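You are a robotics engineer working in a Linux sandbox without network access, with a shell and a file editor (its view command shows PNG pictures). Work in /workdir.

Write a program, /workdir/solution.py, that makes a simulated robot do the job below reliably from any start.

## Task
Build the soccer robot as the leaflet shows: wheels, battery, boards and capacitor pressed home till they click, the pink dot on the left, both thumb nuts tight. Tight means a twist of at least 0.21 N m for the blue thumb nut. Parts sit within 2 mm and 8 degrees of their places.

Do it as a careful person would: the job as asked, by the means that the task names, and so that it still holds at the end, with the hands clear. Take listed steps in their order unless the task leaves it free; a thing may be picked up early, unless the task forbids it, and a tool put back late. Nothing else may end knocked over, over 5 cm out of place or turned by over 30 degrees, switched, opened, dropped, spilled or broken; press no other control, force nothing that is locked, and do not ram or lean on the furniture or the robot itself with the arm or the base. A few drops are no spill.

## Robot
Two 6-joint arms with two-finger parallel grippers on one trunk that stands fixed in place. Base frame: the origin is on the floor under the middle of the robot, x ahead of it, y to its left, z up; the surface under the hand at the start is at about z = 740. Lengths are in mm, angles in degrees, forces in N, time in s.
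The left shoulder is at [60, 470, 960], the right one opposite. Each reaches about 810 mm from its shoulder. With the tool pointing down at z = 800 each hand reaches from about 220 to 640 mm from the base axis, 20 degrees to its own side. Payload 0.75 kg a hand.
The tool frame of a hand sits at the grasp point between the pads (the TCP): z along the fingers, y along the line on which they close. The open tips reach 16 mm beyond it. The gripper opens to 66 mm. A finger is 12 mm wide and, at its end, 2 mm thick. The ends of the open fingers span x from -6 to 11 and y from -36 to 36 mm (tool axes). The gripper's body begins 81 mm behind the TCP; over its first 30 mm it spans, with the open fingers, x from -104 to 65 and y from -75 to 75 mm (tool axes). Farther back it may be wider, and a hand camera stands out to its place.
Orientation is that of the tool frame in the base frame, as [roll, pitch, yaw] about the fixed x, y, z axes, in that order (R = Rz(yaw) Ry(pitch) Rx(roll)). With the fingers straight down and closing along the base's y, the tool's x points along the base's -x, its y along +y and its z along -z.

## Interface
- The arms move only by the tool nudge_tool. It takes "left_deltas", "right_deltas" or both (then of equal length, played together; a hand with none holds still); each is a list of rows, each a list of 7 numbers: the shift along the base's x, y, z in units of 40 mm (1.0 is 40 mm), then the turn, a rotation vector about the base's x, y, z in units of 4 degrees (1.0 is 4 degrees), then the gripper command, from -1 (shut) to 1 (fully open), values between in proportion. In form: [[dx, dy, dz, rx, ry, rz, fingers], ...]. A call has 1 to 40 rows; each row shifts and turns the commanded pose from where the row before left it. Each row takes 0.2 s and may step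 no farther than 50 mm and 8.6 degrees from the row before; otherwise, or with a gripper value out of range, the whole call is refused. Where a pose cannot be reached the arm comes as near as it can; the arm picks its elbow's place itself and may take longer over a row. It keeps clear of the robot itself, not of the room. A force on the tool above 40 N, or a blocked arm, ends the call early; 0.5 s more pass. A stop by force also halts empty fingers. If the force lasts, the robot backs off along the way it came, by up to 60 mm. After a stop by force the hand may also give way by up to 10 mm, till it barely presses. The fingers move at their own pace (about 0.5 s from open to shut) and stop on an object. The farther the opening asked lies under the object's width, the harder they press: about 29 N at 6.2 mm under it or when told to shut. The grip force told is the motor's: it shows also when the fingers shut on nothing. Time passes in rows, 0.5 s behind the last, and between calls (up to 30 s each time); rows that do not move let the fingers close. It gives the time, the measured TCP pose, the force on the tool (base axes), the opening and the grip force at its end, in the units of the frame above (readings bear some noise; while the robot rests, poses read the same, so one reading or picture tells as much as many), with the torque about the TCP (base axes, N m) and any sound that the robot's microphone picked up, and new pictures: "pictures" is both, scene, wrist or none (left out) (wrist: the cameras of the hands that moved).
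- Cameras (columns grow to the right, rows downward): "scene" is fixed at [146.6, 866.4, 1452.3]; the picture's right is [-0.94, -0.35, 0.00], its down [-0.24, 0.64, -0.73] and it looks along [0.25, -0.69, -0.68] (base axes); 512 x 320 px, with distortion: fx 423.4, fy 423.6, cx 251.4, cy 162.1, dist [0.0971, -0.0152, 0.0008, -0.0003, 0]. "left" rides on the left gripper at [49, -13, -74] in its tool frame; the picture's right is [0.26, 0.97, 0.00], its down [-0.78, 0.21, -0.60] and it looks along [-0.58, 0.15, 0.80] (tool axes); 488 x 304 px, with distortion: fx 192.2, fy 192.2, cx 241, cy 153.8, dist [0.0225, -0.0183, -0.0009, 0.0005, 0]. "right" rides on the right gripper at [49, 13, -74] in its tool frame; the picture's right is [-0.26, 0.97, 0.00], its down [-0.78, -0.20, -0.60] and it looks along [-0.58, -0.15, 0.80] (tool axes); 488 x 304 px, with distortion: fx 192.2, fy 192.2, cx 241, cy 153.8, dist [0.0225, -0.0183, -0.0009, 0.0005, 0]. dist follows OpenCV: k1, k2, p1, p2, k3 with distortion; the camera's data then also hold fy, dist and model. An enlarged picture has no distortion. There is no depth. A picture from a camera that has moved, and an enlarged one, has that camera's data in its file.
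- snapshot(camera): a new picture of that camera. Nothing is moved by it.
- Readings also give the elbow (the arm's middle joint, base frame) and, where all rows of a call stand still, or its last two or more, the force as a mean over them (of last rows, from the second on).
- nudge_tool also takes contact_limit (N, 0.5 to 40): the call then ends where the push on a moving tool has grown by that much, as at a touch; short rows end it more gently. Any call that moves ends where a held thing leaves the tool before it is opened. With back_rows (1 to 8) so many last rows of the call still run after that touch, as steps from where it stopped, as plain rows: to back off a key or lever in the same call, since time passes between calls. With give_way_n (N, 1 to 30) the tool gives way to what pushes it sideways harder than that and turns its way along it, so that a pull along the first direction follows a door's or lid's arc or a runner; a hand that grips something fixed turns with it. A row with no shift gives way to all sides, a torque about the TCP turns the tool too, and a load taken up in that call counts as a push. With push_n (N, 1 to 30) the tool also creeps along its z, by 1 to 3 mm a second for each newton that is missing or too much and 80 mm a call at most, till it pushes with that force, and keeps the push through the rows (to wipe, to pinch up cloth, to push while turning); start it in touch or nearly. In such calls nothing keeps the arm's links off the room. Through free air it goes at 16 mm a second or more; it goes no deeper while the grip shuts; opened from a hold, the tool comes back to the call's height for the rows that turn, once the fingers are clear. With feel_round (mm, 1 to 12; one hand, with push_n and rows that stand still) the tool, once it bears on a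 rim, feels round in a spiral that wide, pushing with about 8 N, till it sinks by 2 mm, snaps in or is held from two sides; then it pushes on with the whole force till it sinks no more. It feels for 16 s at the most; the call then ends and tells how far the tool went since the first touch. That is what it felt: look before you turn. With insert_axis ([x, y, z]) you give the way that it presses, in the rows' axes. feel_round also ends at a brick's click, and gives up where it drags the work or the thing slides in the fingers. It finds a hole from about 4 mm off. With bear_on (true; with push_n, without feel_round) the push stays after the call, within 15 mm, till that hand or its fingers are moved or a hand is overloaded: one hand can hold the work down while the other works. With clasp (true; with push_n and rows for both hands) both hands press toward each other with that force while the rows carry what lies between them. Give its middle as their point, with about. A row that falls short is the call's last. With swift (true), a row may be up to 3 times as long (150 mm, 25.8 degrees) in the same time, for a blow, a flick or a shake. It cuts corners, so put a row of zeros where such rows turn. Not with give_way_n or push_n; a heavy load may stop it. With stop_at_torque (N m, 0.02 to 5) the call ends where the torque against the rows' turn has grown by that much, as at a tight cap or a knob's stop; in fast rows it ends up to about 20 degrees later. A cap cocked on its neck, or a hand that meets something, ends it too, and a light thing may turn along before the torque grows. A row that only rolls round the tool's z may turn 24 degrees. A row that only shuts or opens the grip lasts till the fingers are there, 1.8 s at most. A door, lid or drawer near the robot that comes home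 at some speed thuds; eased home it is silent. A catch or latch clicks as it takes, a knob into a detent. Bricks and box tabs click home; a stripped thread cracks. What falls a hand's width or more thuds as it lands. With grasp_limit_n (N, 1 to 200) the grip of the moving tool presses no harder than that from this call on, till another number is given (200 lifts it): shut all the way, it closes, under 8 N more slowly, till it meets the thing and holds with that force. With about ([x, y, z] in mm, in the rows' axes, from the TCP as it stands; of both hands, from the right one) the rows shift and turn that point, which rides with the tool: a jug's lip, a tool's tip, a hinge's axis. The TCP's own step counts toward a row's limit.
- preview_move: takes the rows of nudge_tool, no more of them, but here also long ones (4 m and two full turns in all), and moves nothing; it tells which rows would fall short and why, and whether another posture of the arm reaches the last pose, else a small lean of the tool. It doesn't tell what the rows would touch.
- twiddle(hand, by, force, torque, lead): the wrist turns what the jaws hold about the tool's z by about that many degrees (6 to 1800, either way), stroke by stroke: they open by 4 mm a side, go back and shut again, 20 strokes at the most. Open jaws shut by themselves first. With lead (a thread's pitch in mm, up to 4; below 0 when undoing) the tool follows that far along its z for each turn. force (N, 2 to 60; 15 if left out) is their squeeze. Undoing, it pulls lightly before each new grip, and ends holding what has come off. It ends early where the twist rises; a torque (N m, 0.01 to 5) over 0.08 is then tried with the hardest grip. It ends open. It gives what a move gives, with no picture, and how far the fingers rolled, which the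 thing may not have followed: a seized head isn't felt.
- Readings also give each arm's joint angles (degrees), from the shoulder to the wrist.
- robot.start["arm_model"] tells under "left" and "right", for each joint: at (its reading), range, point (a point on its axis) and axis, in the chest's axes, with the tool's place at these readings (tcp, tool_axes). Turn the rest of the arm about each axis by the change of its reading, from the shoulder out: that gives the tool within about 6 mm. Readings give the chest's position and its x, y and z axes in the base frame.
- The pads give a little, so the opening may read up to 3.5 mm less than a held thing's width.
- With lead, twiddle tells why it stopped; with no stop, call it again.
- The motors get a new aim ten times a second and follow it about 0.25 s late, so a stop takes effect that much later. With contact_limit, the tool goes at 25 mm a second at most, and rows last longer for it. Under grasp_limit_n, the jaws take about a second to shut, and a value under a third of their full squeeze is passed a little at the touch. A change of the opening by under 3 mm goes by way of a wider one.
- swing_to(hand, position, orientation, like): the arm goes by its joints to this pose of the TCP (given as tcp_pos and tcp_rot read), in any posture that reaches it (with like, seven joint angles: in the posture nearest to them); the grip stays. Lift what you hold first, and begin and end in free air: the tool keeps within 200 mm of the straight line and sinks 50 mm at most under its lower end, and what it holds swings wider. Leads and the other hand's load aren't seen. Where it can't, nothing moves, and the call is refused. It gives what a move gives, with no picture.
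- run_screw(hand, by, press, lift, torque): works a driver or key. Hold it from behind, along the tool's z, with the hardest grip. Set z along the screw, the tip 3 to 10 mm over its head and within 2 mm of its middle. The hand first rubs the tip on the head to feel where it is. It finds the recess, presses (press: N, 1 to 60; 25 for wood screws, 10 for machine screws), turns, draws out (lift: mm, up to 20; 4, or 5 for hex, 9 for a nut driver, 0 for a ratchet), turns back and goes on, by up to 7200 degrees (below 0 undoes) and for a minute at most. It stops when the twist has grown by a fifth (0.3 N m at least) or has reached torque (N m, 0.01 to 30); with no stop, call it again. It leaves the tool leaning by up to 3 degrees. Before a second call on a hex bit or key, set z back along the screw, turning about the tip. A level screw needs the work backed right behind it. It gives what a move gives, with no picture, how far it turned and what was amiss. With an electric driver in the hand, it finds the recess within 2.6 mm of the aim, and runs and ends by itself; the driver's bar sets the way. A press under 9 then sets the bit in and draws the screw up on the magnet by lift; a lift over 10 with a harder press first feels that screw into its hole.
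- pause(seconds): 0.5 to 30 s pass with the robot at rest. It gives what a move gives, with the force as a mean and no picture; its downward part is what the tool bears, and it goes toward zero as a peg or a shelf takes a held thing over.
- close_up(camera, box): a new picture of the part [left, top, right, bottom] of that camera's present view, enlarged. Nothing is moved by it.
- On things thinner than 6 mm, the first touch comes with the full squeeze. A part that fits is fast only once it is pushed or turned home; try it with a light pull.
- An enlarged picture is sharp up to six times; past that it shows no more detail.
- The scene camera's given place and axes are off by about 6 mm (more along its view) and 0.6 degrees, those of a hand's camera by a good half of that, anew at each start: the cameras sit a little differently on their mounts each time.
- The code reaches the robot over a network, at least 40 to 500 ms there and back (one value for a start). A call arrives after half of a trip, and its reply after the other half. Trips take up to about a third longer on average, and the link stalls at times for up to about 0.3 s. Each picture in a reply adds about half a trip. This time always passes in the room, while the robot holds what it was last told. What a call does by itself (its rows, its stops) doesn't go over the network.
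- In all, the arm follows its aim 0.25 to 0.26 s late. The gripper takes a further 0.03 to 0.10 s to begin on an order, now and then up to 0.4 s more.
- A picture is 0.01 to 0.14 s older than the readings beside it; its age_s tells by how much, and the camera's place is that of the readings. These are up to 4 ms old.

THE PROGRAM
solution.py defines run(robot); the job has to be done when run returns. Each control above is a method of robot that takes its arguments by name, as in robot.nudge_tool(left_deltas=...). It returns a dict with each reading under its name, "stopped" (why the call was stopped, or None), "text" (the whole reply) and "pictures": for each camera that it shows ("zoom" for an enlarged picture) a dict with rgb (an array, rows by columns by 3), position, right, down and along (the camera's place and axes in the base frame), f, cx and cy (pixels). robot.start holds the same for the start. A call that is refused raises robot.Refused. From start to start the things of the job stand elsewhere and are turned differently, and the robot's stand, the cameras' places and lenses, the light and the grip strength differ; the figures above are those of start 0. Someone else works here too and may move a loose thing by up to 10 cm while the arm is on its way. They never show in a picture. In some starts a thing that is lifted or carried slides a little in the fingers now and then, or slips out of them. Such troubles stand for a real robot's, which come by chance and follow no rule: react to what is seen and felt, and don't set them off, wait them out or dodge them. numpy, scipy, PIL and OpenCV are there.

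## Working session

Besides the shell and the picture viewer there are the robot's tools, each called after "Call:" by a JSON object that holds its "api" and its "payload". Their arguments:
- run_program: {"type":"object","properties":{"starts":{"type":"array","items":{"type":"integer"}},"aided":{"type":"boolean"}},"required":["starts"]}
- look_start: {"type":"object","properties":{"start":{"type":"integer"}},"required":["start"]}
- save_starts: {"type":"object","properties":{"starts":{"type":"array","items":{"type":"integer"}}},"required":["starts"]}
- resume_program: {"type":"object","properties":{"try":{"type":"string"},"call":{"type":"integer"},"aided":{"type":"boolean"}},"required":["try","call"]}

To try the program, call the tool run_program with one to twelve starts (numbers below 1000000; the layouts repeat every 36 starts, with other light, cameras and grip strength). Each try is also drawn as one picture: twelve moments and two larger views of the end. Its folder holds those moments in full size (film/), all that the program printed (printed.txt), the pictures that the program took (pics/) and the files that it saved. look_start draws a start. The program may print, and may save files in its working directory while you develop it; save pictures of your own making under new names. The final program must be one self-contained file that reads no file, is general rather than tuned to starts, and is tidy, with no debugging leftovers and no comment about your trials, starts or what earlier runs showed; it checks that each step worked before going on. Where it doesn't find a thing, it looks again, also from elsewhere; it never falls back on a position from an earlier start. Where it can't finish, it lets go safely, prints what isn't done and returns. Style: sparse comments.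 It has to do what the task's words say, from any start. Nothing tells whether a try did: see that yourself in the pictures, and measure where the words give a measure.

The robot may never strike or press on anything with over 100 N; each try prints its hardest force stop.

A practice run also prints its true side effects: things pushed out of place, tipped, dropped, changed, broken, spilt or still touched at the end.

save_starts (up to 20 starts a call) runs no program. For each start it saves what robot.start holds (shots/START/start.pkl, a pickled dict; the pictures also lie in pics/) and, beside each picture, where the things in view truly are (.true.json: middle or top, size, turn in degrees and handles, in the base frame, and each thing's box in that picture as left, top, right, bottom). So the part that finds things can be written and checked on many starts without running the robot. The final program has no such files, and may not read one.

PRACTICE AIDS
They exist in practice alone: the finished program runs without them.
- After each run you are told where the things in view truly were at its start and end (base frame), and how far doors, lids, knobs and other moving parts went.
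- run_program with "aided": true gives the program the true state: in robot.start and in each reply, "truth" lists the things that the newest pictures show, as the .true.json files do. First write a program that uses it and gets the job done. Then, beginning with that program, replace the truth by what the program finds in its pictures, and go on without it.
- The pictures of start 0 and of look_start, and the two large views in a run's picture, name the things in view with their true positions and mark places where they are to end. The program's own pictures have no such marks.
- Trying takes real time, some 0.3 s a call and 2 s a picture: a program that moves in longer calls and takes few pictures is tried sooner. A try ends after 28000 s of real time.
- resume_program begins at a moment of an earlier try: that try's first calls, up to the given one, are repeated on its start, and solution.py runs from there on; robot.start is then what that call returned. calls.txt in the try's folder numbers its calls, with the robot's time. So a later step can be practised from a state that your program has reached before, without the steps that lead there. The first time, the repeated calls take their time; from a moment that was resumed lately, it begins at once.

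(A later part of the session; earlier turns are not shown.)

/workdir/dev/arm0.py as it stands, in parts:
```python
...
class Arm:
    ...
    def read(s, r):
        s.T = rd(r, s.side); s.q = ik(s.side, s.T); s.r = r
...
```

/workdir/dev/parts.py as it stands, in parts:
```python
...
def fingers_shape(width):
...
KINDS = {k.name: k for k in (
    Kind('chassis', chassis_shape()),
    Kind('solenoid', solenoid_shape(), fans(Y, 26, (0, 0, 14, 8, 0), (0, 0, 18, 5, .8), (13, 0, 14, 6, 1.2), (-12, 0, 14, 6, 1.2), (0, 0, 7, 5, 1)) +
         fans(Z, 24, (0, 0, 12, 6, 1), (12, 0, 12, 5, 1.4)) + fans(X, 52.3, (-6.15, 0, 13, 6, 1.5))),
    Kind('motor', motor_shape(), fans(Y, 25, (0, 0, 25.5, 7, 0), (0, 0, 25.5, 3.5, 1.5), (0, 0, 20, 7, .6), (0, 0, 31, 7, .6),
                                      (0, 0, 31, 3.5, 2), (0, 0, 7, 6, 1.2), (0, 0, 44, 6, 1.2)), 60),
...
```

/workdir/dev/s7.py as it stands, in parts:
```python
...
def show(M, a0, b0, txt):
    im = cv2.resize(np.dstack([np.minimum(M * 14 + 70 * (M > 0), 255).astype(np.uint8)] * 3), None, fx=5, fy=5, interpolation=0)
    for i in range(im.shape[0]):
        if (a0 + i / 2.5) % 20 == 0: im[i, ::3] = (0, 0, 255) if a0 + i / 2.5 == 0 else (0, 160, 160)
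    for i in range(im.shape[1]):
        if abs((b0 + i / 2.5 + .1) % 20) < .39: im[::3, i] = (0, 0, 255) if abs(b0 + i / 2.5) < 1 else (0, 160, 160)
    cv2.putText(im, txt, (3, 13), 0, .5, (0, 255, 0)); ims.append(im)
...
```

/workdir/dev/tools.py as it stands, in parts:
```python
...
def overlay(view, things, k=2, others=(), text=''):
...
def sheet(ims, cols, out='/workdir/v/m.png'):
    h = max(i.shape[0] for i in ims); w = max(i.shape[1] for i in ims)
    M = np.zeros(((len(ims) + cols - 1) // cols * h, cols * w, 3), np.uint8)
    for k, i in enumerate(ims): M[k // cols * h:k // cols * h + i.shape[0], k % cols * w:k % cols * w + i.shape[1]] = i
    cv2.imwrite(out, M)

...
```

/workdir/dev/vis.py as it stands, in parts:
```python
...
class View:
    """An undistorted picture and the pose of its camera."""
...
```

Call:
{"api": "run_program", "payload": {"starts": [36,72,108,144,180,216], "aided": true}}

```text
start 36: the program ran to its end; ended at 307 s after 168 calls; force stops 0; side effects: bot wheel is still touched; picture: runs/028_start36/film.png
truly, at the start (base frame, mm): gear motor middle [363.0, 320.0, 774.0], turned -22.0 degrees; gear motor middle [266.0, 408.0, 774.0], turned 68.0 degrees; gear motor middle [402.0, 493.0, 774.0], turned 175.0 degrees; gear motor middle [614.0, 193.0, 774.0], turned 171.0 degrees; kicker solenoid middle [538.0, 191.0, 752.0], turned -128.0 degrees; green circuit deck middle [533.0, -185.0, 766.0], turned -90.0 degrees; black marker bar middle [312.0, -214.0, 756.0], turned -91.0 degrees; white spacer middle [324.0, 0.0, 760.0], turned 126.0 degrees; white spacer middle [312.0, -97.0, 760.0], turned -149.0 degrees; yellow robot wheel middle [316.0, 101.0, 748.0], turned 0.0 degrees; yellow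 robot wheel middle [303.0, 208.0, 748.0], turned -36.0 degrees; yellow robot wheel middle [334.0, 429.0, 748.0], turned -77.0 degrees; yellow robot wheel middle [602.0, 338.0, 748.0], turned 90.0 degrees; red driver board middle [394.0, -153.0, 768.0], turned -90.0 degrees; blue control board middle [394.0, -229.0, 768.0], turned -90.0 degrees; black capacitor middle [444.0, -311.0, 762.0], turned -178.0 degrees
truly, at the end (base frame, mm): gear motor middle [363.0, 320.0, 774.0], turned -22.0 degrees; gear motor middle [266.0, 408.0, 774.0], turned 68.0 degrees; gear motor middle [412.0, 92.0, 788.0], turned 38.0 degrees; gear motor middle [494.0, 91.0, 786.0], turned -37.0 degrees; kicker solenoid middle [538.0, 191.0, 752.0], turned -128.0 degrees; green circuit deck middle [533.0, -185.0, 766.0], turned -90.0 degrees; black marker bar middle [312.0, -214.0, 756.0], turned -91.0 degrees; white spacer middle [324.0, 0.0, 760.0], turned 126.0 degrees; white spacer middle [312.0, -97.0, 760.0], turned -149.0 degrees; yellow robot wheel middle [357.0, 134.0, 748.0], turned 5.0 degrees; yellow robot wheel middle [512.0, 113.0, 783.0], turned -40.0 degrees; yellow robot wheel middle [334.0, 429.0, 748.0], turned -77.0 degrees; yellow robot wheel middle [382.0, 137.0, 786.0], turned -144.0 degrees; orange battery middle [592.0, -374.0, 753.0], turned -86.0 degrees; red driver board middle [394.0, -153.0, 768.0], turned -90.0 degrees; blue control board middle [394.0, -229.0, 768.0], turned -90.0 degrees
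aise Trouble('the chassis is not where it was')
<run_path>.Trouble: the chassis is not where it was

start 72: the program ran to its end; ended at 350 s after 185 calls; force stops 0; side effects: none; picture: runs/028_start72/film.png
truly, at the start (base frame, mm): gear motor middle [363.0, 320.0, 774.0], turned -22.0 degrees; gear motor middle [265.0, 408.0, 774.0], turned 68.0 degrees; gear motor middle [402.0, 493.0, 774.0], turned 175.0 degrees; gear motor middle [614.0, 193.0, 774.0], turned 172.0 degrees; kicker solenoid middle [538.0, 192.0, 752.0], turned -128.0 degrees; green circuit deck middle [533.0, -185.0, 766.0], turned -90.0 degrees; black marker bar middle [312.0, -214.0, 756.0], turned -91.0 degrees; white spacer middle [324.0, 0.0, 760.0], turned 126.0 degrees; white spacer middle [312.0, -97.0, 760.0], turned -149.0 degrees; yellow robot wheel middle [316.0, 101.0, 748.0], turned 0.0 degrees; yellow robot wheel middle [303.0, 208.0, 748.0], turned -36.0 degrees; yellow robot wheel middle [333.0, 429.0, 748.0], turned -77.0 degrees; yellow robot wheel middle [602.0, 338.0, 748.0], turned 90.0 degrees; orange battery middle [593.0, -373.0, 753.0], turned -86.0 degrees; red driver board middle [394.0, -153.0, 768.0], turned -90.0 degrees; blue control board middle [394.0, -229.0, 768.0], turned -90.0 degrees
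truly, at the end (base frame, mm): gear motor middle [494.0, -6.0, 788.0], turned -137.0 degrees; gear motor middle [265.0, 408.0, 774.0], turned 68.0 degrees; gear motor middle [412.0, -11.0, 789.0], turned -37.0 degrees; gear motor middle [614.0, 193.0, 774.0], turned 172.0 degrees; kicker solenoid middle [538.0, 192.0, 752.0], turned -128.0 degrees; green circuit deck middle [533.0, -185.0, 766.0], turned -90.0 degrees; black marker bar middle [312.0, -214.0, 756.0], turned -91.0 degrees; white spacer middle [324.0, 0.0, 760.0], turned 126.0 degrees; white spacer middle [312.0, -97.0, 760.0], turned -149.0 degrees; yellow robot wheel middle [513.0, -27.0, 788.0], turned -138.0 degrees; yellow robot wheel middle [394.0, -34.0, 789.0], turned 143.0 degrees; yellow robot wheel middle [333.0, 429.0, 748.0], turned -77.0 degrees; yellow robot wheel middle [602.0, 338.0, 748.0], turned 90.0 degrees; orange battery middle [593.0, -373.0, 753.0], turned -86.0 degrees; red driver board middle [394.0, -153.0, 768.0], turned -90.0 degrees; blue control board middle [394.0, -229.0, 768.0], turned -90.0 degrees

start 108: the program ran to its end; ended at 192 s after 79 calls; force stops 0; side effects: none; picture: runs/028_start108/film.png
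truly, at the start (base frame, mm): gear motor middle [363.0, 320.0, 774.0], turned -22.0 degrees; gear motor middle [266.0, 408.0, 774.0], turned 68.0 degrees; gear motor middle [402.0, 493.0, 774.0], turned 175.0 degrees; gear motor middle [614.0, 193.0, 774.0], turned 171.0 degrees; kicker solenoid middle [538.0, 191.0, 752.0], turned -128.0 degrees; green circuit deck middle [533.0, -185.0, 766.0], turned -90.0 degrees; black marker bar middle [312.0, -214.0, 756.0], turned -91.0 degrees; white spacer middle [324.0, 0.0, 760.0], turned 126.0 degrees; white spacer middle [312.0, -97.0, 760.0], turned -149.0 degrees; yellow robot wheel middle [316.0, 101.0, 748.0], turned 0.0 degrees; yellow robot wheel middle [303.0, 208.0, 748.0], turned -36.0 degrees; yellow robot wheel middle [334.0, 429.0, 748.0], turned -77.0 degrees; yellow robot wheel middle [602.0, 338.0, 748.0], turned 90.0 degrees; orange battery middle [592.0, -374.0, 753.0], turned -86.0 degrees; red driver board middle [394.0, -153.0, 768.0], turned -90.0 degrees; blue control board middle [394.0, -229.0, 768.0], turned -90.0 degrees
truly, at the end (base frame, mm): gear motor middle [363.0, 320.0, 774.0], turned -22.0 degrees; gear motor middle [266.0, 408.0, 774.0], turned 68.0 degrees; gear motor middle [402.0, 493.0, 774.0], turned 175.0 degrees; gear motor middle [614.0, 193.0, 774.0], turned 171.0 degrees; kicker solenoid middle [538.0, 191.0, 752.0], turned -128.0 degrees; green circuit deck middle [458.0, 41.0, 811.0], turned -91.0 degrees; black marker bar middle [312.0, -214.0, 756.0], turned -91.0 degrees; white spacer middle [324.0, 0.0, 760.0], turned 126.0 degrees; white spacer middle [312.0, -97.0, 760.0], turned -149.0 degrees; yellow robot wheel middle [316.0, 101.0, 748.0], turned 0.0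 degrees; yellow robot wheel middle [303.0, 208.0, 748.0], turned -36.0 degrees; yellow robot wheel middle [334.0, 429.0, 748.0], turned -77.0 degrees; yellow robot wheel middle [602.0, 338.0, 748.0], turned 90.0 degrees; orange battery middle [607.0, -281.0, 753.0], turned -60.0 degrees; red driver board middle [394.0, -153.0, 768.0], turned -90.0 degrees; blue control board middle [394.0, -229.0, 768.0], turned -90.0 degrees
aise Dropped('the %s slipped out' % arm.held.kind.name)
<run_path>.Dropped: the battery slipped out

start 144: the program ran to its end; ended at 212 s after 118 calls; force stops 0; side effects: bot control is still touched; bot control does not stay where it was left; picture: runs/028_start144/film.png
truly, at the start (base frame, mm): gear motor middle [363.0, 320.0, 774.0], turned -22.0 degrees; gear motor middle [265.0, 408.0, 774.0], turned 68.0 degrees; gear motor middle [402.0, 493.0, 774.0], turned 175.0 degrees; gear motor middle [614.0, 193.0, 774.0], turned 172.0 degrees; kicker solenoid middle [538.0, 192.0, 752.0], turned -128.0 degrees; green circuit deck middle [533.0, -185.0, 766.0], turned -90.0 degrees; black marker bar middle [312.0, -214.0, 756.0], turned -91.0 degrees; white spacer middle [324.0, 0.0, 760.0], turned 126.0 degrees; white spacer middle [312.0, -97.0, 760.0], turned -149.0 degrees; yellow robot wheel middle [316.0, 101.0, 748.0], turned 0.0 degrees; yellow robot wheel middle [303.0, 208.0, 748.0], turned -36.0 degrees; yellow robot wheel middle [333.0, 429.0, 748.0], turned -77.0 degrees; yellow robot wheel middle [602.0, 338.0, 748.0], turned 90.0 degrees; orange battery middle [593.0, -373.0, 753.0], turned -86.0 degrees; red driver board middle [394.0, -153.0, 768.0], turned -90.0 degrees; blue control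 board middle [394.0, -229.0, 768.0], turned -90.0 degrees
truly, at the end (base frame, mm): gear motor middle [363.0, 320.0, 774.0], turned -22.0 degrees; gear motor middle [265.0, 408.0, 774.0], turned 68.0 degrees; gear motor middle [402.0, 493.0, 774.0], turned 175.0 degrees; gear motor middle [614.0, 193.0, 774.0], turned 172.0 degrees; kicker solenoid middle [538.0, 192.0, 752.0], turned -128.0 degrees; green circuit deck middle [456.0, 40.0, 813.0], turned -89.0 degrees; black marker bar middle [312.0, -214.0, 756.0], turned -91.0 degrees; white spacer middle [324.0, 0.0, 760.0], turned 126.0 degrees; white spacer middle [312.0, -97.0, 760.0], turned -149.0 degrees; yellow robot wheel middle [316.0, 101.0, 748.0], turned 0.0 degrees; yellow robot wheel middle [303.0, 208.0, 748.0], turned -36.0 degrees; yellow robot wheel middle [333.0, 429.0, 748.0], turned -77.0 degrees; yellow robot wheel middle [602.0, 338.0, 748.0], turned 90.0 degrees; orange battery middle [593.0, -373.0, 753.0], turned -86.0 degrees; red driver board middle [394.0, -153.0, 768.0], turned -90.0 degrees; blue control board middle [500.0, 13.0, 855.0], turned -89.0 degrees
aise Trouble('the chassis is not where it was')
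<run_path>.Trouble: the chassis is not where it was

start 180: the program ran to its end; ended at 183 s after 76 calls; force stops 0; side effects: none; picture: runs/028_start180/film.png
truly, at the start (base frame, mm): gear motor middle [363.0, 320.0, 774.0], turned -22.0 degrees; gear motor middle [266.0, 408.0, 774.0], turned 68.0 degrees; gear motor middle [402.0, 493.0, 774.0], turned 175.0 degrees; gear motor middle [614.0, 193.0, 774.0], turned 171.0 degrees; kicker solenoid middle [538.0, 191.0, 752.0], turned -128.0 degrees; green circuit deck middle [533.0, -185.0, 766.0], turned -90.0 degrees; black marker bar middle [312.0, -214.0, 756.0], turned -91.0 degrees; white spacer middle [324.0, 0.0, 760.0], turned 126.0 degrees; white spacer middle [312.0, -97.0, 760.0], turned -149.0 degrees; yellow robot wheel middle [316.0, 101.0, 748.0], turned 0.0 degrees; yellow robot wheel middle [303.0, 208.0, 748.0], turned -36.0 degrees; yellow robot wheel middle [334.0, 429.0, 748.0], turned -77.0 degrees; yellow robot wheel middle [602.0, 338.0, 748.0], turned 90.0 degrees; orange battery middle [592.0, -374.0, 753.0], turned -86.0 degrees; red driver board middle [394.0, -153.0, 768.0], turned -90.0 degrees; blue control board middle [394.0, -229.0, 768.0], turned -90.0 degrees
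truly, at the end (base frame, mm): gear motor middle [363.0, 320.0, 774.0], turned -22.0 degrees; gear motor middle [266.0, 408.0, 774.0], turned 68.0 degrees; gear motor middle [402.0, 493.0, 774.0], turned 175.0 degrees; gear motor middle [614.0, 193.0, 774.0], turned 171.0 degrees; kicker solenoid middle [538.0, 191.0, 752.0], turned -128.0 degrees; green circuit deck middle [458.0, 41.0, 811.0], turned -91.0 degrees; black marker bar middle [312.0, -214.0, 756.0], turned -91.0 degrees; white spacer middle [324.0, 0.0, 760.0], turned 126.0 degrees; white spacer middle [312.0, -97.0, 760.0], turned -149.0 degrees; yellow robot wheel middle [316.0, 101.0, 748.0], turned 0.0 degrees; yellow robot wheel middle [303.0, 208.0, 748.0], turned -36.0 degrees; yellow robot wheel middle [334.0, 429.0, 748.0], turned -77.0 degrees; yellow robot wheel middle [602.0, 338.0, 748.0], turned 90.0 degrees; red driver board middle [394.0, -153.0, 768.0], turned -90.0 degrees; blue control board middle [394.0, -229.0, 768.0], turned -90.0 degrees; black capacitor middle [444.0, -311.0, 762.0], turned -178.0 degrees
ind = NO_WAY, things[0].kind
                         ~~~~~~^^^
IndexError: list index out of range

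start 216: the program ran to its end; ended at 195 s after 101 calls; force stops 0; side effects: none; picture: runs/028_start216/film.png
truly, at the start (base frame, mm): gear motor middle [363.0, 320.0, 774.0], turned -22.0 degrees; gear motor middle [266.0, 408.0, 774.0], turned 68.0 degrees; gear motor middle [402.0, 493.0, 774.0], turned 175.0 degrees; gear motor middle [614.0, 193.0, 774.0], turned 171.0 degrees; kicker solenoid middle [538.0, 191.0, 752.0], turned -128.0 degrees; green circuit deck middle [533.0, -185.0, 766.0], turned -90.0 degrees; black marker bar middle [312.0, -214.0, 756.0], turned -91.0 degrees; white spacer middle [324.0, 0.0, 760.0], turned 126.0 degrees; white spacer middle [312.0, -97.0, 760.0], turned -149.0 degrees; yellow robot wheel middle [316.0, 101.0, 748.0], turned 0.0 degrees; yellow robot wheel middle [303.0, 208.0, 748.0], turned -36.0 degrees; yellow robot wheel middle [334.0, 429.0, 748.0], turned -77.0 degrees; yellow robot wheel middle [602.0, 338.0, 748.0], turned 90.0 degrees; orange battery middle [592.0, -374.0, 753.0], turned -86.0 degrees; red driver board middle [394.0, -153.0, 768.0], turned -90.0 degrees; blue control board middle [394.0, -229.0, 768.0], turned -90.0 degrees
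truly, at the end (base frame, mm): gear motor middle [363.0, 320.0, 774.0], turned -22.0 degrees; gear motor middle [266.0, 408.0, 774.0], turned 68.0 degrees; gear motor middle [402.0, 493.0, 774.0], turned 175.0 degrees; gear motor middle [614.0, 193.0, 774.0], turned 171.0 degrees; kicker solenoid middle [538.0, 191.0, 752.0], turned -128.0 degrees; green circuit deck middle [458.0, 41.0, 811.0], turned -89.0 degrees; black marker bar middle [312.0, -214.0, 756.0], turned -91.0 degrees; white spacer middle [324.0, 0.0, 760.0], turned 126.0 degrees; white spacer middle [456.0, -25.0, 825.0], turned 179.0 degrees; yellow robot wheel middle [316.0, 101.0, 748.0], turned 0.0 degrees; yellow robot wheel middle [303.0, 208.0, 748.0], turned -36.0 degrees; yellow robot wheel middle [334.0, 429.0, 748.0], turned -77.0 degrees; yellow robot wheel middle [602.0, 338.0, 748.0], turned 90.0 degrees; orange battery middle [592.0, -374.0, 753.0], turned -86.0 degrees; red driver board middle [394.0, -153.0, 768.0], turned -90.0 degrees; blue control board middle [394.0, -229.0, 768.0], turned -90.0 degrees
ind = NO_WAY, things[0].kind
                         ~~~~~~^^^
IndexError: list index out of range
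```

```bash
cd /workdir; for s in 36 72 108 144; do echo == $s; W=130 ./lg 028_start$s "sight\|find\|near\|down\|calib\|mount\|File\|~~\|\^\^\|self\.\|job\.\|SAVED\|gripped"; done
```

```text
== 36
82 chassis [448.6 41.7 774.6] [0 0 0.4]
82 WAY motor left 6.3 True None [-0.9 0 -0.5 5.9 0 32.4]
102 WAY motor left 2.8 True None [0.8 0.4 -0.5 -5.2 -2.7 31.5]
136 after 0.87 [-0.3 -0.5 1.2 -1.3 1.3 0.4] along 1.2
136 WAY wheel left 4.8 True None [0.6 0 -0.8 -9.8 0 16. ]
142 TROUBLE the wheel is not where it was
145 WAY wheel left 4.8 True None [0.6 0 -0.8 -9.8 0 16. ]
163 WAY wheel left 3.6 True None [0.6 0 -0.8 -9.4 -0.5 16.2]
196 ~ heard: snap
196 push 5 [0.6 -0.9 0.6 0.2 -1.7 -0.7] [20.2 -2.1 1.1] None
197 push 9 [1. -1.2 0.6 0.2 -1.9 -0.6] [18.9 1.2 2.1] None
198 push 13 [1.4 -1.4 0.6 0 -2.1 -0.7] [21.2 3.2 1. ] None
199 push 17 [1.4 -1.2 0.6 0.2 -2.1 -0.7] [22.1 5.6 2.2] None
201 push 21 [1.7 -0.8 0.2 0.3 -2.3 -0.7] [25.9 5.1 0.9] None
202 push 25 [2.7 -0.9 0.1 0.3 -2.5 -0.7] [4.2 16.8 2.1] None
208 after 0.84 [-0.6 1. -0.7 0.1 -0.1 1.3] along 0.3
208 WAY motor left 7.8 True None [-0.9 0 -0.5 5.9 0 32.4]
224 WAY motor left 4.0 True None [0.9 0 -0.5 -5.2 -0.2 35.9]
259 ~ the left tool went since the first touch: [-1.6, 0.8, -3.9] | stopped in row 2 (left hand): it sank and bears again, or is h
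259 sought 4.3 [1.2 -1.2 0 -0.1 -0.2 0.1] [-2.5 2. 1.6] 
277 ~ the left tool went since the first touch: [-4.1, 2.5, -5.2] | stopped in row 2 (left hand): it sank and bears again, or is h
277 sought -0.4 [4.6 -2. 0 3.8 1.5 1.7] [-3.4 2.1 1.6] 
283 WAY wheel left 4.1 True None [-0.6 0 -0.8 5.2 0 19.8]
298 WAY wheel left 1.2 True None [-0.5 -0.4 -0.8 4. 3.2 18.7]
Traceback (most recent call last):
<run_path>.Trouble: the chassis is not where it was
== 72
83 chassis [447.6 41.9 774.5] [0 0 0.5]
83 WAY motor left 11.9 False None [0.6 0 -0.8 -7.8 0 30.2]
108 WAY motor left 11.5 False None [0.6 0 -0.8 -8.6 0.3 30.9]
131 WAY motor left 2.6 True None [0.9 0 0.3 -9.1 0 25.4]
148 WAY motor left 2.4 True None [0.9 0 0.3 -9.2 -0.3 25.5]
174 after 0.81 [0.3 0.4 -0.6 -1.1 -1.1 0.3] along -0.6
174 WAY wheel right 8.5 True None [0.8 0 -0.6 -7. 0 18.8]
198 WAY wheel right 1.5 True None [0.5 -0.6 -0.6 -4. 5.4 19.2]
218 ~ heard: snap
218 push 5 [0.6 0.3 -0.9 0.2 0.2 0.3] [0.1 -4.7 1.1] None
220 push 9 [0.7 0.4 -0.9 0.1 0 0.4] [-0.9 -8.7 2.5] None
221 push 13 [0.8 0.3 -0.7 0 -0.2 0.4] [5.7 -8. 2.4] None
222 push 17 [0.8 0.1 -0.6 -0.1 -0.2 0.4] [8.5 -10.7 3.4] None
223 push 21 [1. 0.1 -0.7 -0.1 -0.5 0.4] [4.4 -15.6 2.7] None
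224 push 25 [1.2 0.2 -0.8 -0.2 -0.6 0.3] [8.9 -13.3 2.6] None
230 after 0.90 [0.4 0.1 -0.1 -0.6 -0.6 0.6] along 0.2
230 WAY motor left 7.1 None right [0 0 -1. 3. 0 34.1]
254 WAY motor left 7.2 None right [0 0 -1. 3.9 -0.2 33.7]
272 #37 meet 0.69 moved [-1.1 0.5 0.8] [0.8 0 -0.3] sd 1.06
274 #38 meet 0.69 moved [0.4 -0.4 0.1] [0.2 0.2 -0.1] sd 0.59
276 taken 23.8 25 [-0.7 0.1 0.8 0.1 0.4 0.2]
286 WAY motor right 2.9 True None [0 -1. 0 -0.3 7.8 21.5]
306 after 0.87 [-0.4 0.8 0.5 1. -0.7 0.6] along 0.5
306 WAY wheel right 7.7 True None [-0.8 0 -0.6 7. 0 18.8]
318 WAY wheel right 1.6 True None [0.6 0.4 -0.6 -5.6 -3.5 19.4]
339 ~ heard: snap
339 push 5 [-1. -0.9 -0.1 -0.1 -0.3 0.3] [-1.6 -2.9 -7.4] None
340 push 9 [-1. -1.9 -0.6 -0.3 -0.4 0.3] [-4.1 -7. -6.2] None
341 push 13 [-0.9 -2.2 -0.9 -0.4 -0.4 0.3] [-6.8 -6. -6.8] None
342 push 17 [-0.4 -2.6 -1.3 -0.6 -0.5 0.4] [-10.1 -11. -5.9] None
344 push 21 [-0.3 -2.7 -1.5 -0.5 -0.5 0.2] [-11.5 -18.8 -5.6] None
345 push 25 [-0.4 -2.9 -1.9 -0.4 -0.4 0.2] [-16.3 -25. -4.2] None
350 after 0.86 [0.4 -0.4 -0.4 -0.7 0.5 0.6] along 0.1
== 108
91 chassis [448.3 41.4 774.6] [0 0 0.5]
91 WAY deck right 3.2 True None [0.2 0 -1. -46.6 -24. 18.9]
110 WAY deck right 0.4 True None [0.2 0 -1. -46. -24.2 19.5]
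150 sought 10.7 [-0.7 -0.6 0 -1.9 1.4 0.4] [-0.8 -1.4 0.7] 
155 ~ the right tool went since the first touch: [-1.7, 0.1, -7.2] | stopped in row 2 (right hand): it sank and bears again, or is
155 sought -2.7 [0.7 -1.2 0 -2. 2.5 0.1] [-5.6 -8.9 -3.2] 
162 after 0.91 [0.1 -0.2 0.7 0 0 0.6] along 0.7
162 WAY battery right 0.7 True None [0 0.5 -0.9 0 -6.4 21.1]
188 WAY battery right 0.5 True None [0 0.5 -0.9 0.3 -6.1 21.1]
191 ~ stopped in row 10 (right hand): the held thing left the tool; the commanded pose is now the measured one
Traceback (most recent call last):
<run_path>.Dropped: the battery slipped out
== 144
82 chassis [448.1 41.8 774.6] [0 0 0.6]
82 WAY deck right 3.3 True None [0.2 0 -1. -46.6 -24. 18.9]
100 WAY deck right 0.3 True None [0.2 0 -1. -47.2 -24.3 19.1]
132 after 0.92 [0.5 1.1 0.5 0.1 -0.1 -0.2] along 0.5
132 WAY capacitor right 0.7 True None [0.5 0.1 -0.9 -6.7 -1.8 41.9]
151 WAY capacitor right 0.4 True None [0.5 0.1 -0.9 -7.9 -2.1 40.5]
171 push 5 [0.5 0.5 1.8 0.1 0.1 -0.1] [-0.2 -1.4 7.4] None
172 push 9 [0.3 0.6 2.9 0 0.3 0 ] [-0.7 -5.4 11.2] None
173 ~ heard: snap
173 push 13 [0.2 1.8 6.3 0.4 0.2 0.1] [3.5 5.7 13.4] None
175 push 17 [0.7 1.7 6.6 0.5 0 0 ] [-1.7 -5.1 15.4] None
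176 push 21 [0.7 1.7 6.9 0.5 0.1 0 ] [6.8 15.1 25.7] None
177 push 25 [1.3 2.1 7.3 0.6 0 0 ] [2.7 3.5 25.5] None
183 WAY blue right 0.9 True None [0 0.5 -0.9 0 -6.4 43.1]
205 WAY blue right 0.5 True None [0 0.5 -0.9 -1.2 -10.1 42.5]
Traceback (most recent call last):
<run_path>.Trouble: the chassis is not where it was
```

```bash
cd /workdir && W=130 ./lg 028_start36 "calib\|sight" | sed -n '/^224/,/^259/p'; echo; W=130 ./lg 028_start108 "calib" | sed -n '/^110 W/,/^150/p'; for s in 180 216; do echo == $s; W=130 ./lg 028_start$s "sight\|near\|down\|calib\|mount\|File\|~~\|\^\^\|self\.\|job\.\|SAVED" | sed -n '/after/,$p' | head -22; done; W=130 ./lg 028_start144 calib | tail -22 | head -9
```

```text
224 #50 find 0.90 moved [0.3 1. -0.2] [-0.1 -0.8 0 ] sd 1.0
224 WAY motor left 4.0 True None [0.9 0 -0.5 -5.2 -0.2 35.9]
237 #52 find 0.90 moved [0.1 0.2 0.4] [0 0 -0.2] sd 0.94
238 near 13.0 [1.5 -0.3 0 ] [-1.1 -1.3 -1. ] [1.1 -0.7 3. ]
238 #54 find 0.91 moved [0.1 0 0 ] [-0.1 -0.1 0 ] sd 0.94
240 near 6.1 [2.4 -0.1 0 ] [-1. -1.4 -0.8] [0.9 -1.8 1.3]
241 near 2.0 [1.3 -0.3 0 ] [-0.8 -1.2 -0.8] [1.7 -2.1 2.2]
242 down 17.3 [1.1 -0.2 0 -0.7 -1.3 -0.8] [0.3 -0.4 2.4] 
243 down 13.5 [1.1 -1.1 0 -0.9 -1.4 -0.8] [-2.1 1. 2.8] 
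244 down 10.2 [0.5 -1. 0 -0.8 -1.4 -1. ] [-1.2 1.4 3.2] 
245 down 8.3 [-0.1 -0.4 0 -0.7 -1.1 -0.9] [-0.2 0.4 4.8] 
259 ~ the left tool went since the first touch: [-1.6, 0.8, -3.9] | stopped in row 2 (left hand): it sank and bears again, or is h

110 WAY deck right 0.4 True None [0.2 0 -1. -46. -24.2 19.5]
123 #16 sight 0.87 moved [-0.5 -0.9 0 ] [0.3 0.1 -0.1] sd 0.52
123 #17 find 0.95 moved [-0.6 -1.4 0.5] [0.1 0.1 -0.4] sd 1.4
126 near 12.5 [0.2 -0.8 0 ] [-0.2 -0.2 0.1] [10.6 18.3 -0.4]
126 #18 sight 0.88 moved [-0.5 -1.1 0 ] [0.3 0.1 -0.1] sd 0.53
126 #19 find 0.93 moved [-1. 0.1 -1.2] [0 0.4 -0.2] sd 1.03
128 near -0.3 [1.7 -0.5 0 ] [0.2 -0.3 -0.1] [13.8 20.5 -1.2]
129 #20 sight 0.87 moved [-0.5 -1.1 -0.1] [0.3 0.1 -0.2] sd 0.53
129 #21 find 0.92 moved [-0.8 -0.2 -0.3] [-0.1 0.5 -0.3] sd 1.16
131 near 8.7 [-0.1 0 0 ] [0.2 -0.1 -0.2] [12. 20.5 0.2]
131 #22 sight 0.87 moved [-0.2 -0.9 0.1] [0.3 0.2 -0.1] sd 0.53
131 #23 find 0.94 moved [-1.3 -0.2 -0.3] [-0.1 0.5 -0.1] sd 1.01
133 near 6.5 [-0.3 -0.2 0 ] [0 0 -0.1] [10.2 17.5 -1.5]
134 near -0.9 [0.2 0.9 0 ] [0.2 -0.1 -0.1] [12.6 20 -0.6]
136 down 67.8 [-0.8 -0.4 0 -0.2 0.1 0 ] [7.6 11.4 -0.9] 
137 down 67.8 [-0.9 -0.8 0 -0.3 0.3 0.2] [9.7 16.8 1.4] 
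150 sought 10.7 [-0.7 -0.6 0 -1.9 1.4 0.4] [-0.8 -1.4 0.7] 
== 180
148 after 0.94 [0.1 -0.1 0.9 0.4 0 0.5] along 0.9
148 WAY spacer left 0.0 True None [0 0 -1. 3. 0 40.6]
164 #22 find 0.41 moved [-0.7 2. -0.2] [0.1 0 0 ] sd 5.0
164 TROUBLE the spacer is not where it was
167 WAY spacer right 0.1 True None [0.2 0 1. 1.5 0 11. ]
180 #23 find 0.37 moved [-0.8 0.6 0.1] [0.1 0.1 0 ] sd 5.0
180 TROUBLE the spacer is not where it was
Traceback (most recent call last):
IndexError: list index out of range
== 216
130 after 0.91 [-0.1 0 0.3 -0.1 -0.1 -0.3] along 0.3
130 WAY spacer left 0.0 True None [0 0 -1. 3. 0 40.6]
145 #22 find 0.43 moved [-0.5 1.8 -0.1] [0.1 0 0 ] sd 5.0
145 TROUBLE the spacer is not where it was
148 WAY spacer right 0.1 True None [0.2 0 1. 1.5 0 11. ]
161 #23 find 0.59 moved [-0.5 0.6 0.7] [0.1 0.1 0 ] sd 5.0
162 #24 find 0.50 moved [0.1 -0.2 0 ] [0 0 0.] sd 2.0
165 gripped spacer 16.3 18 [-0.2 -1. -0.2 -0.1 0 -0.2]
167 #25 find 0.66 moved [0.1 1.2 0 ] [0.2 0.1 0 ] sd 1.0
167 WAY spacer right 0.0 True None [-0.1 0.1 -1. -1.2 0.6 29.2]
174 #27 find 0.76 moved [-0.1 -0.2 0 ] [-0.1 0.3 0 ] sd 1.0
175 #29 find 0.78 moved [0 0 0.1] [0 -0.1 0 ] sd 1.0
195 #31 find 0.99 moved [-0.8 -1.3 2.5] [0.6 -0.5 0 ] sd 3.0
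195 after 0.99 [0.8 1.3 -2.5 -0.6 0.5 0 ] along -2.5
Traceback (most recent call last):
IndexError: list index out of range
183 WAY blue right 0.9 True None [0 0.5 -0.9 0 -6.4 43.1]
196 #38 find 0.49 moved [-0.1 -0.6 -0.3] [0 0 2.] sd 1.38
198 #39 find 0.60 moved [0.1 -0.7 -0.2] [0.1 0.1 -1.5] sd 0.94
203 gripped blue 3.4 1.6 [-0.2 0.2 -0.1 -0.1 0.1 -0.3]
205 #40 find 0.83 moved [1.2 3.2 0.6] [-0.9 -0.5 0.8] sd 0.81
205 WAY blue right 0.5 True None [0 0.5 -0.9 -1.2 -10.1 42.5]
212 #41 sight 0.48 moved [-0.8 -0.6 0.1] [0.3 -0.6 1.2] sd 0.44
Traceback (most recent call last):
 File "solution.py", line 1881, in run
```

```bash
cd /workdir && cat > dev/show.py <<'EOF'
# show.py RUN n n RUN2 n ... : overlays of fit records -> v/m.png
exec(open('/workdir/dev/tools.py').read())
def shp(n): return KINDS[n].shape if isinstance(n, str) else fingers_shape(round(n[1], 1))
def rec(run, n):
    d = pickle.load(open(glob.glob(f'/workdir/runs/{run}*/f{int(n):03d}.pkl')[0] if '_' not in run else f'/workdir/runs/{run}/f{int(n):03d}.pkl', 'rb'))
    v = View(dict(rgb=cv2.imdecode(d['rgb'], 1), f=d['f'], cx=d['c'][0], cy=d['c'][1], right=X, down=Y, along=Z, position=0 * X), d['T'])
    v.tool, v.on_table = d['tool'], d['on_table']
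    return v, [(shp(n), T) for n, T in d['things']], [(shp(n), T) for n, T in d['others']], d
if __name__ == '__main__':
    ims = []; k = 1; raw = False; run = sys.argv[1]
    for n in sys.argv[2:]:
        if n == 'x2': k = 2; continue
        if n == 'raw': raw = not raw; continue
        if '_' in n: run = n; continue
        v, things, others, d = rec(run, n)
        ims.append(overlay(v, [] if raw else things, k, others, '#%s %s %.2f' % (n, d['tag'], d['share'])))
    sheet(ims, min(len(ims), 3 if k == 1 else 2))
EOF
./py dev/show.py 028_start180 22 23 028_start216 24 31 028_start144 38 39 40 41 028_start108 23
```

```text
(no output)
```

View /workdir/v/m.png

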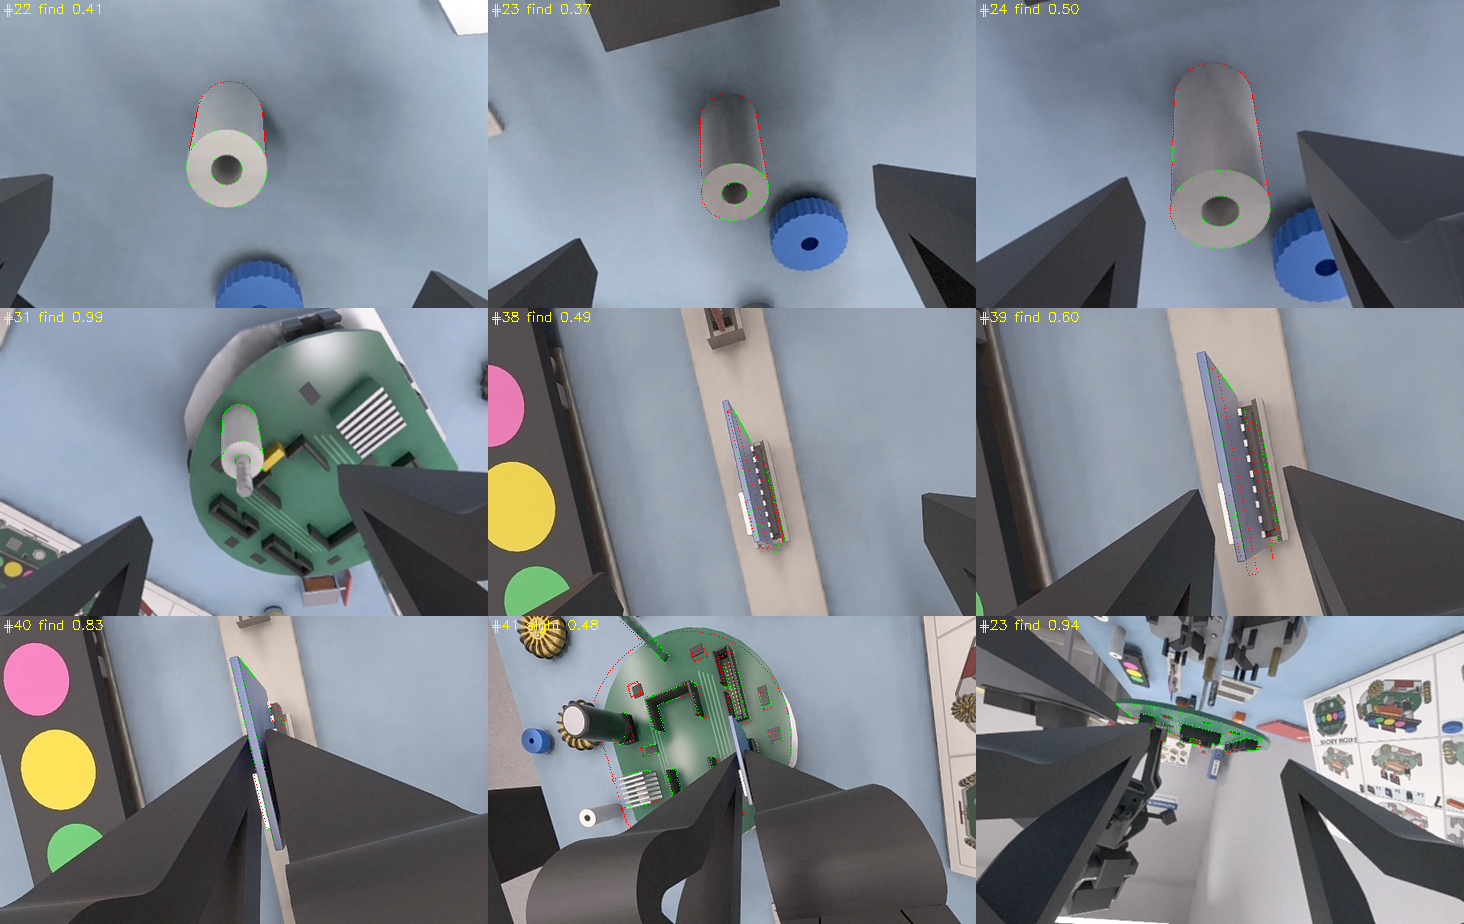

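```bash
cd /workdir; ls; wc -l dev/*.py; cat mk go lg py
```

```text
__pycache__
dev
go
lg
mk
pics
py
runs
shots
solution.py
start0
v
     5 dev/a2.py
    12 dev/a3.py
   255 dev/arm.py
    50 dev/arm0.py
    48 dev/b1.py
    59 dev/base.py
    27 dev/c1.py
    19 dev/c2.py
    22 dev/c3.py
    25 dev/c4.py
    20 dev/c5.py
     1 dev/cfg.py
     6 dev/ed.py
    30 dev/feas.py
    10 dev/feas2.py
   402 dev/job.py
    92 dev/kin.py
    14 dev/lay.py
    36 dev/m_chassis.py
    47 dev/m_deck.py
    91 dev/m_parts.py
    23 dev/m_wheel.py
    17 dev/mont.py
   257 dev/parts.py
   406 dev/plan.py
    17 dev/rect.py
    11 dev/s1.py
     9 dev/s2.py
     6 dev/s3.py
    19 dev/s4.py
    38 dev/s5.py
    17 dev/s6.py
    26 dev/s7.py
     5 dev/s8.py
    17 dev/show.py
    13 dev/stub.py
    35 dev/t1.py
    18 dev/t2.py
    27 dev/t3.py
    45 dev/t4.py
    42 dev/t5.py
    38 dev/t6.py
    30 dev/t7.py
    20 dev/t8.py
    66 dev/tools.py
    57 dev/trace.py
    10 dev/truth.py
   363 dev/vis.py
    12 dev/x.py
  2915 total
#!/bin/bash
cd /workdir/dev; cat kin.py vis.py parts.py arm.py plan.py $(ls find.py 2>/dev/null) job.py trace.py "$@" > ../solution.py; python3 -m py_compile ../solution.py
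#!/bin/bash
# go LAST [RUN CALL]
cd /workdir; if [ -n "$2" ]; then R="'$(ls -d /workdir/runs/$2*)/s$(printf %04d $3).pkl'"; else R=None; fi
echo "RESUME, LAST = $R, '$1'" > dev/cfg.py; ./mk truth.py stub.py cfg.py t7.py
#!/bin/bash
# lg RUN [pattern to drop]
cd /workdir; grep -v "${2:-sight\|find\|calib}" runs/$1*/log.txt | tr -s ' ' | sed 's/\[ /[/g; s/-0\. /0 /g; s/0\. /0 /g' | cut -c1-${W:-170}
#!/bin/bash
export OMP_NUM_THREADS=1 OPENBLAS_NUM_THREADS=1; exec python3 "$@"
```

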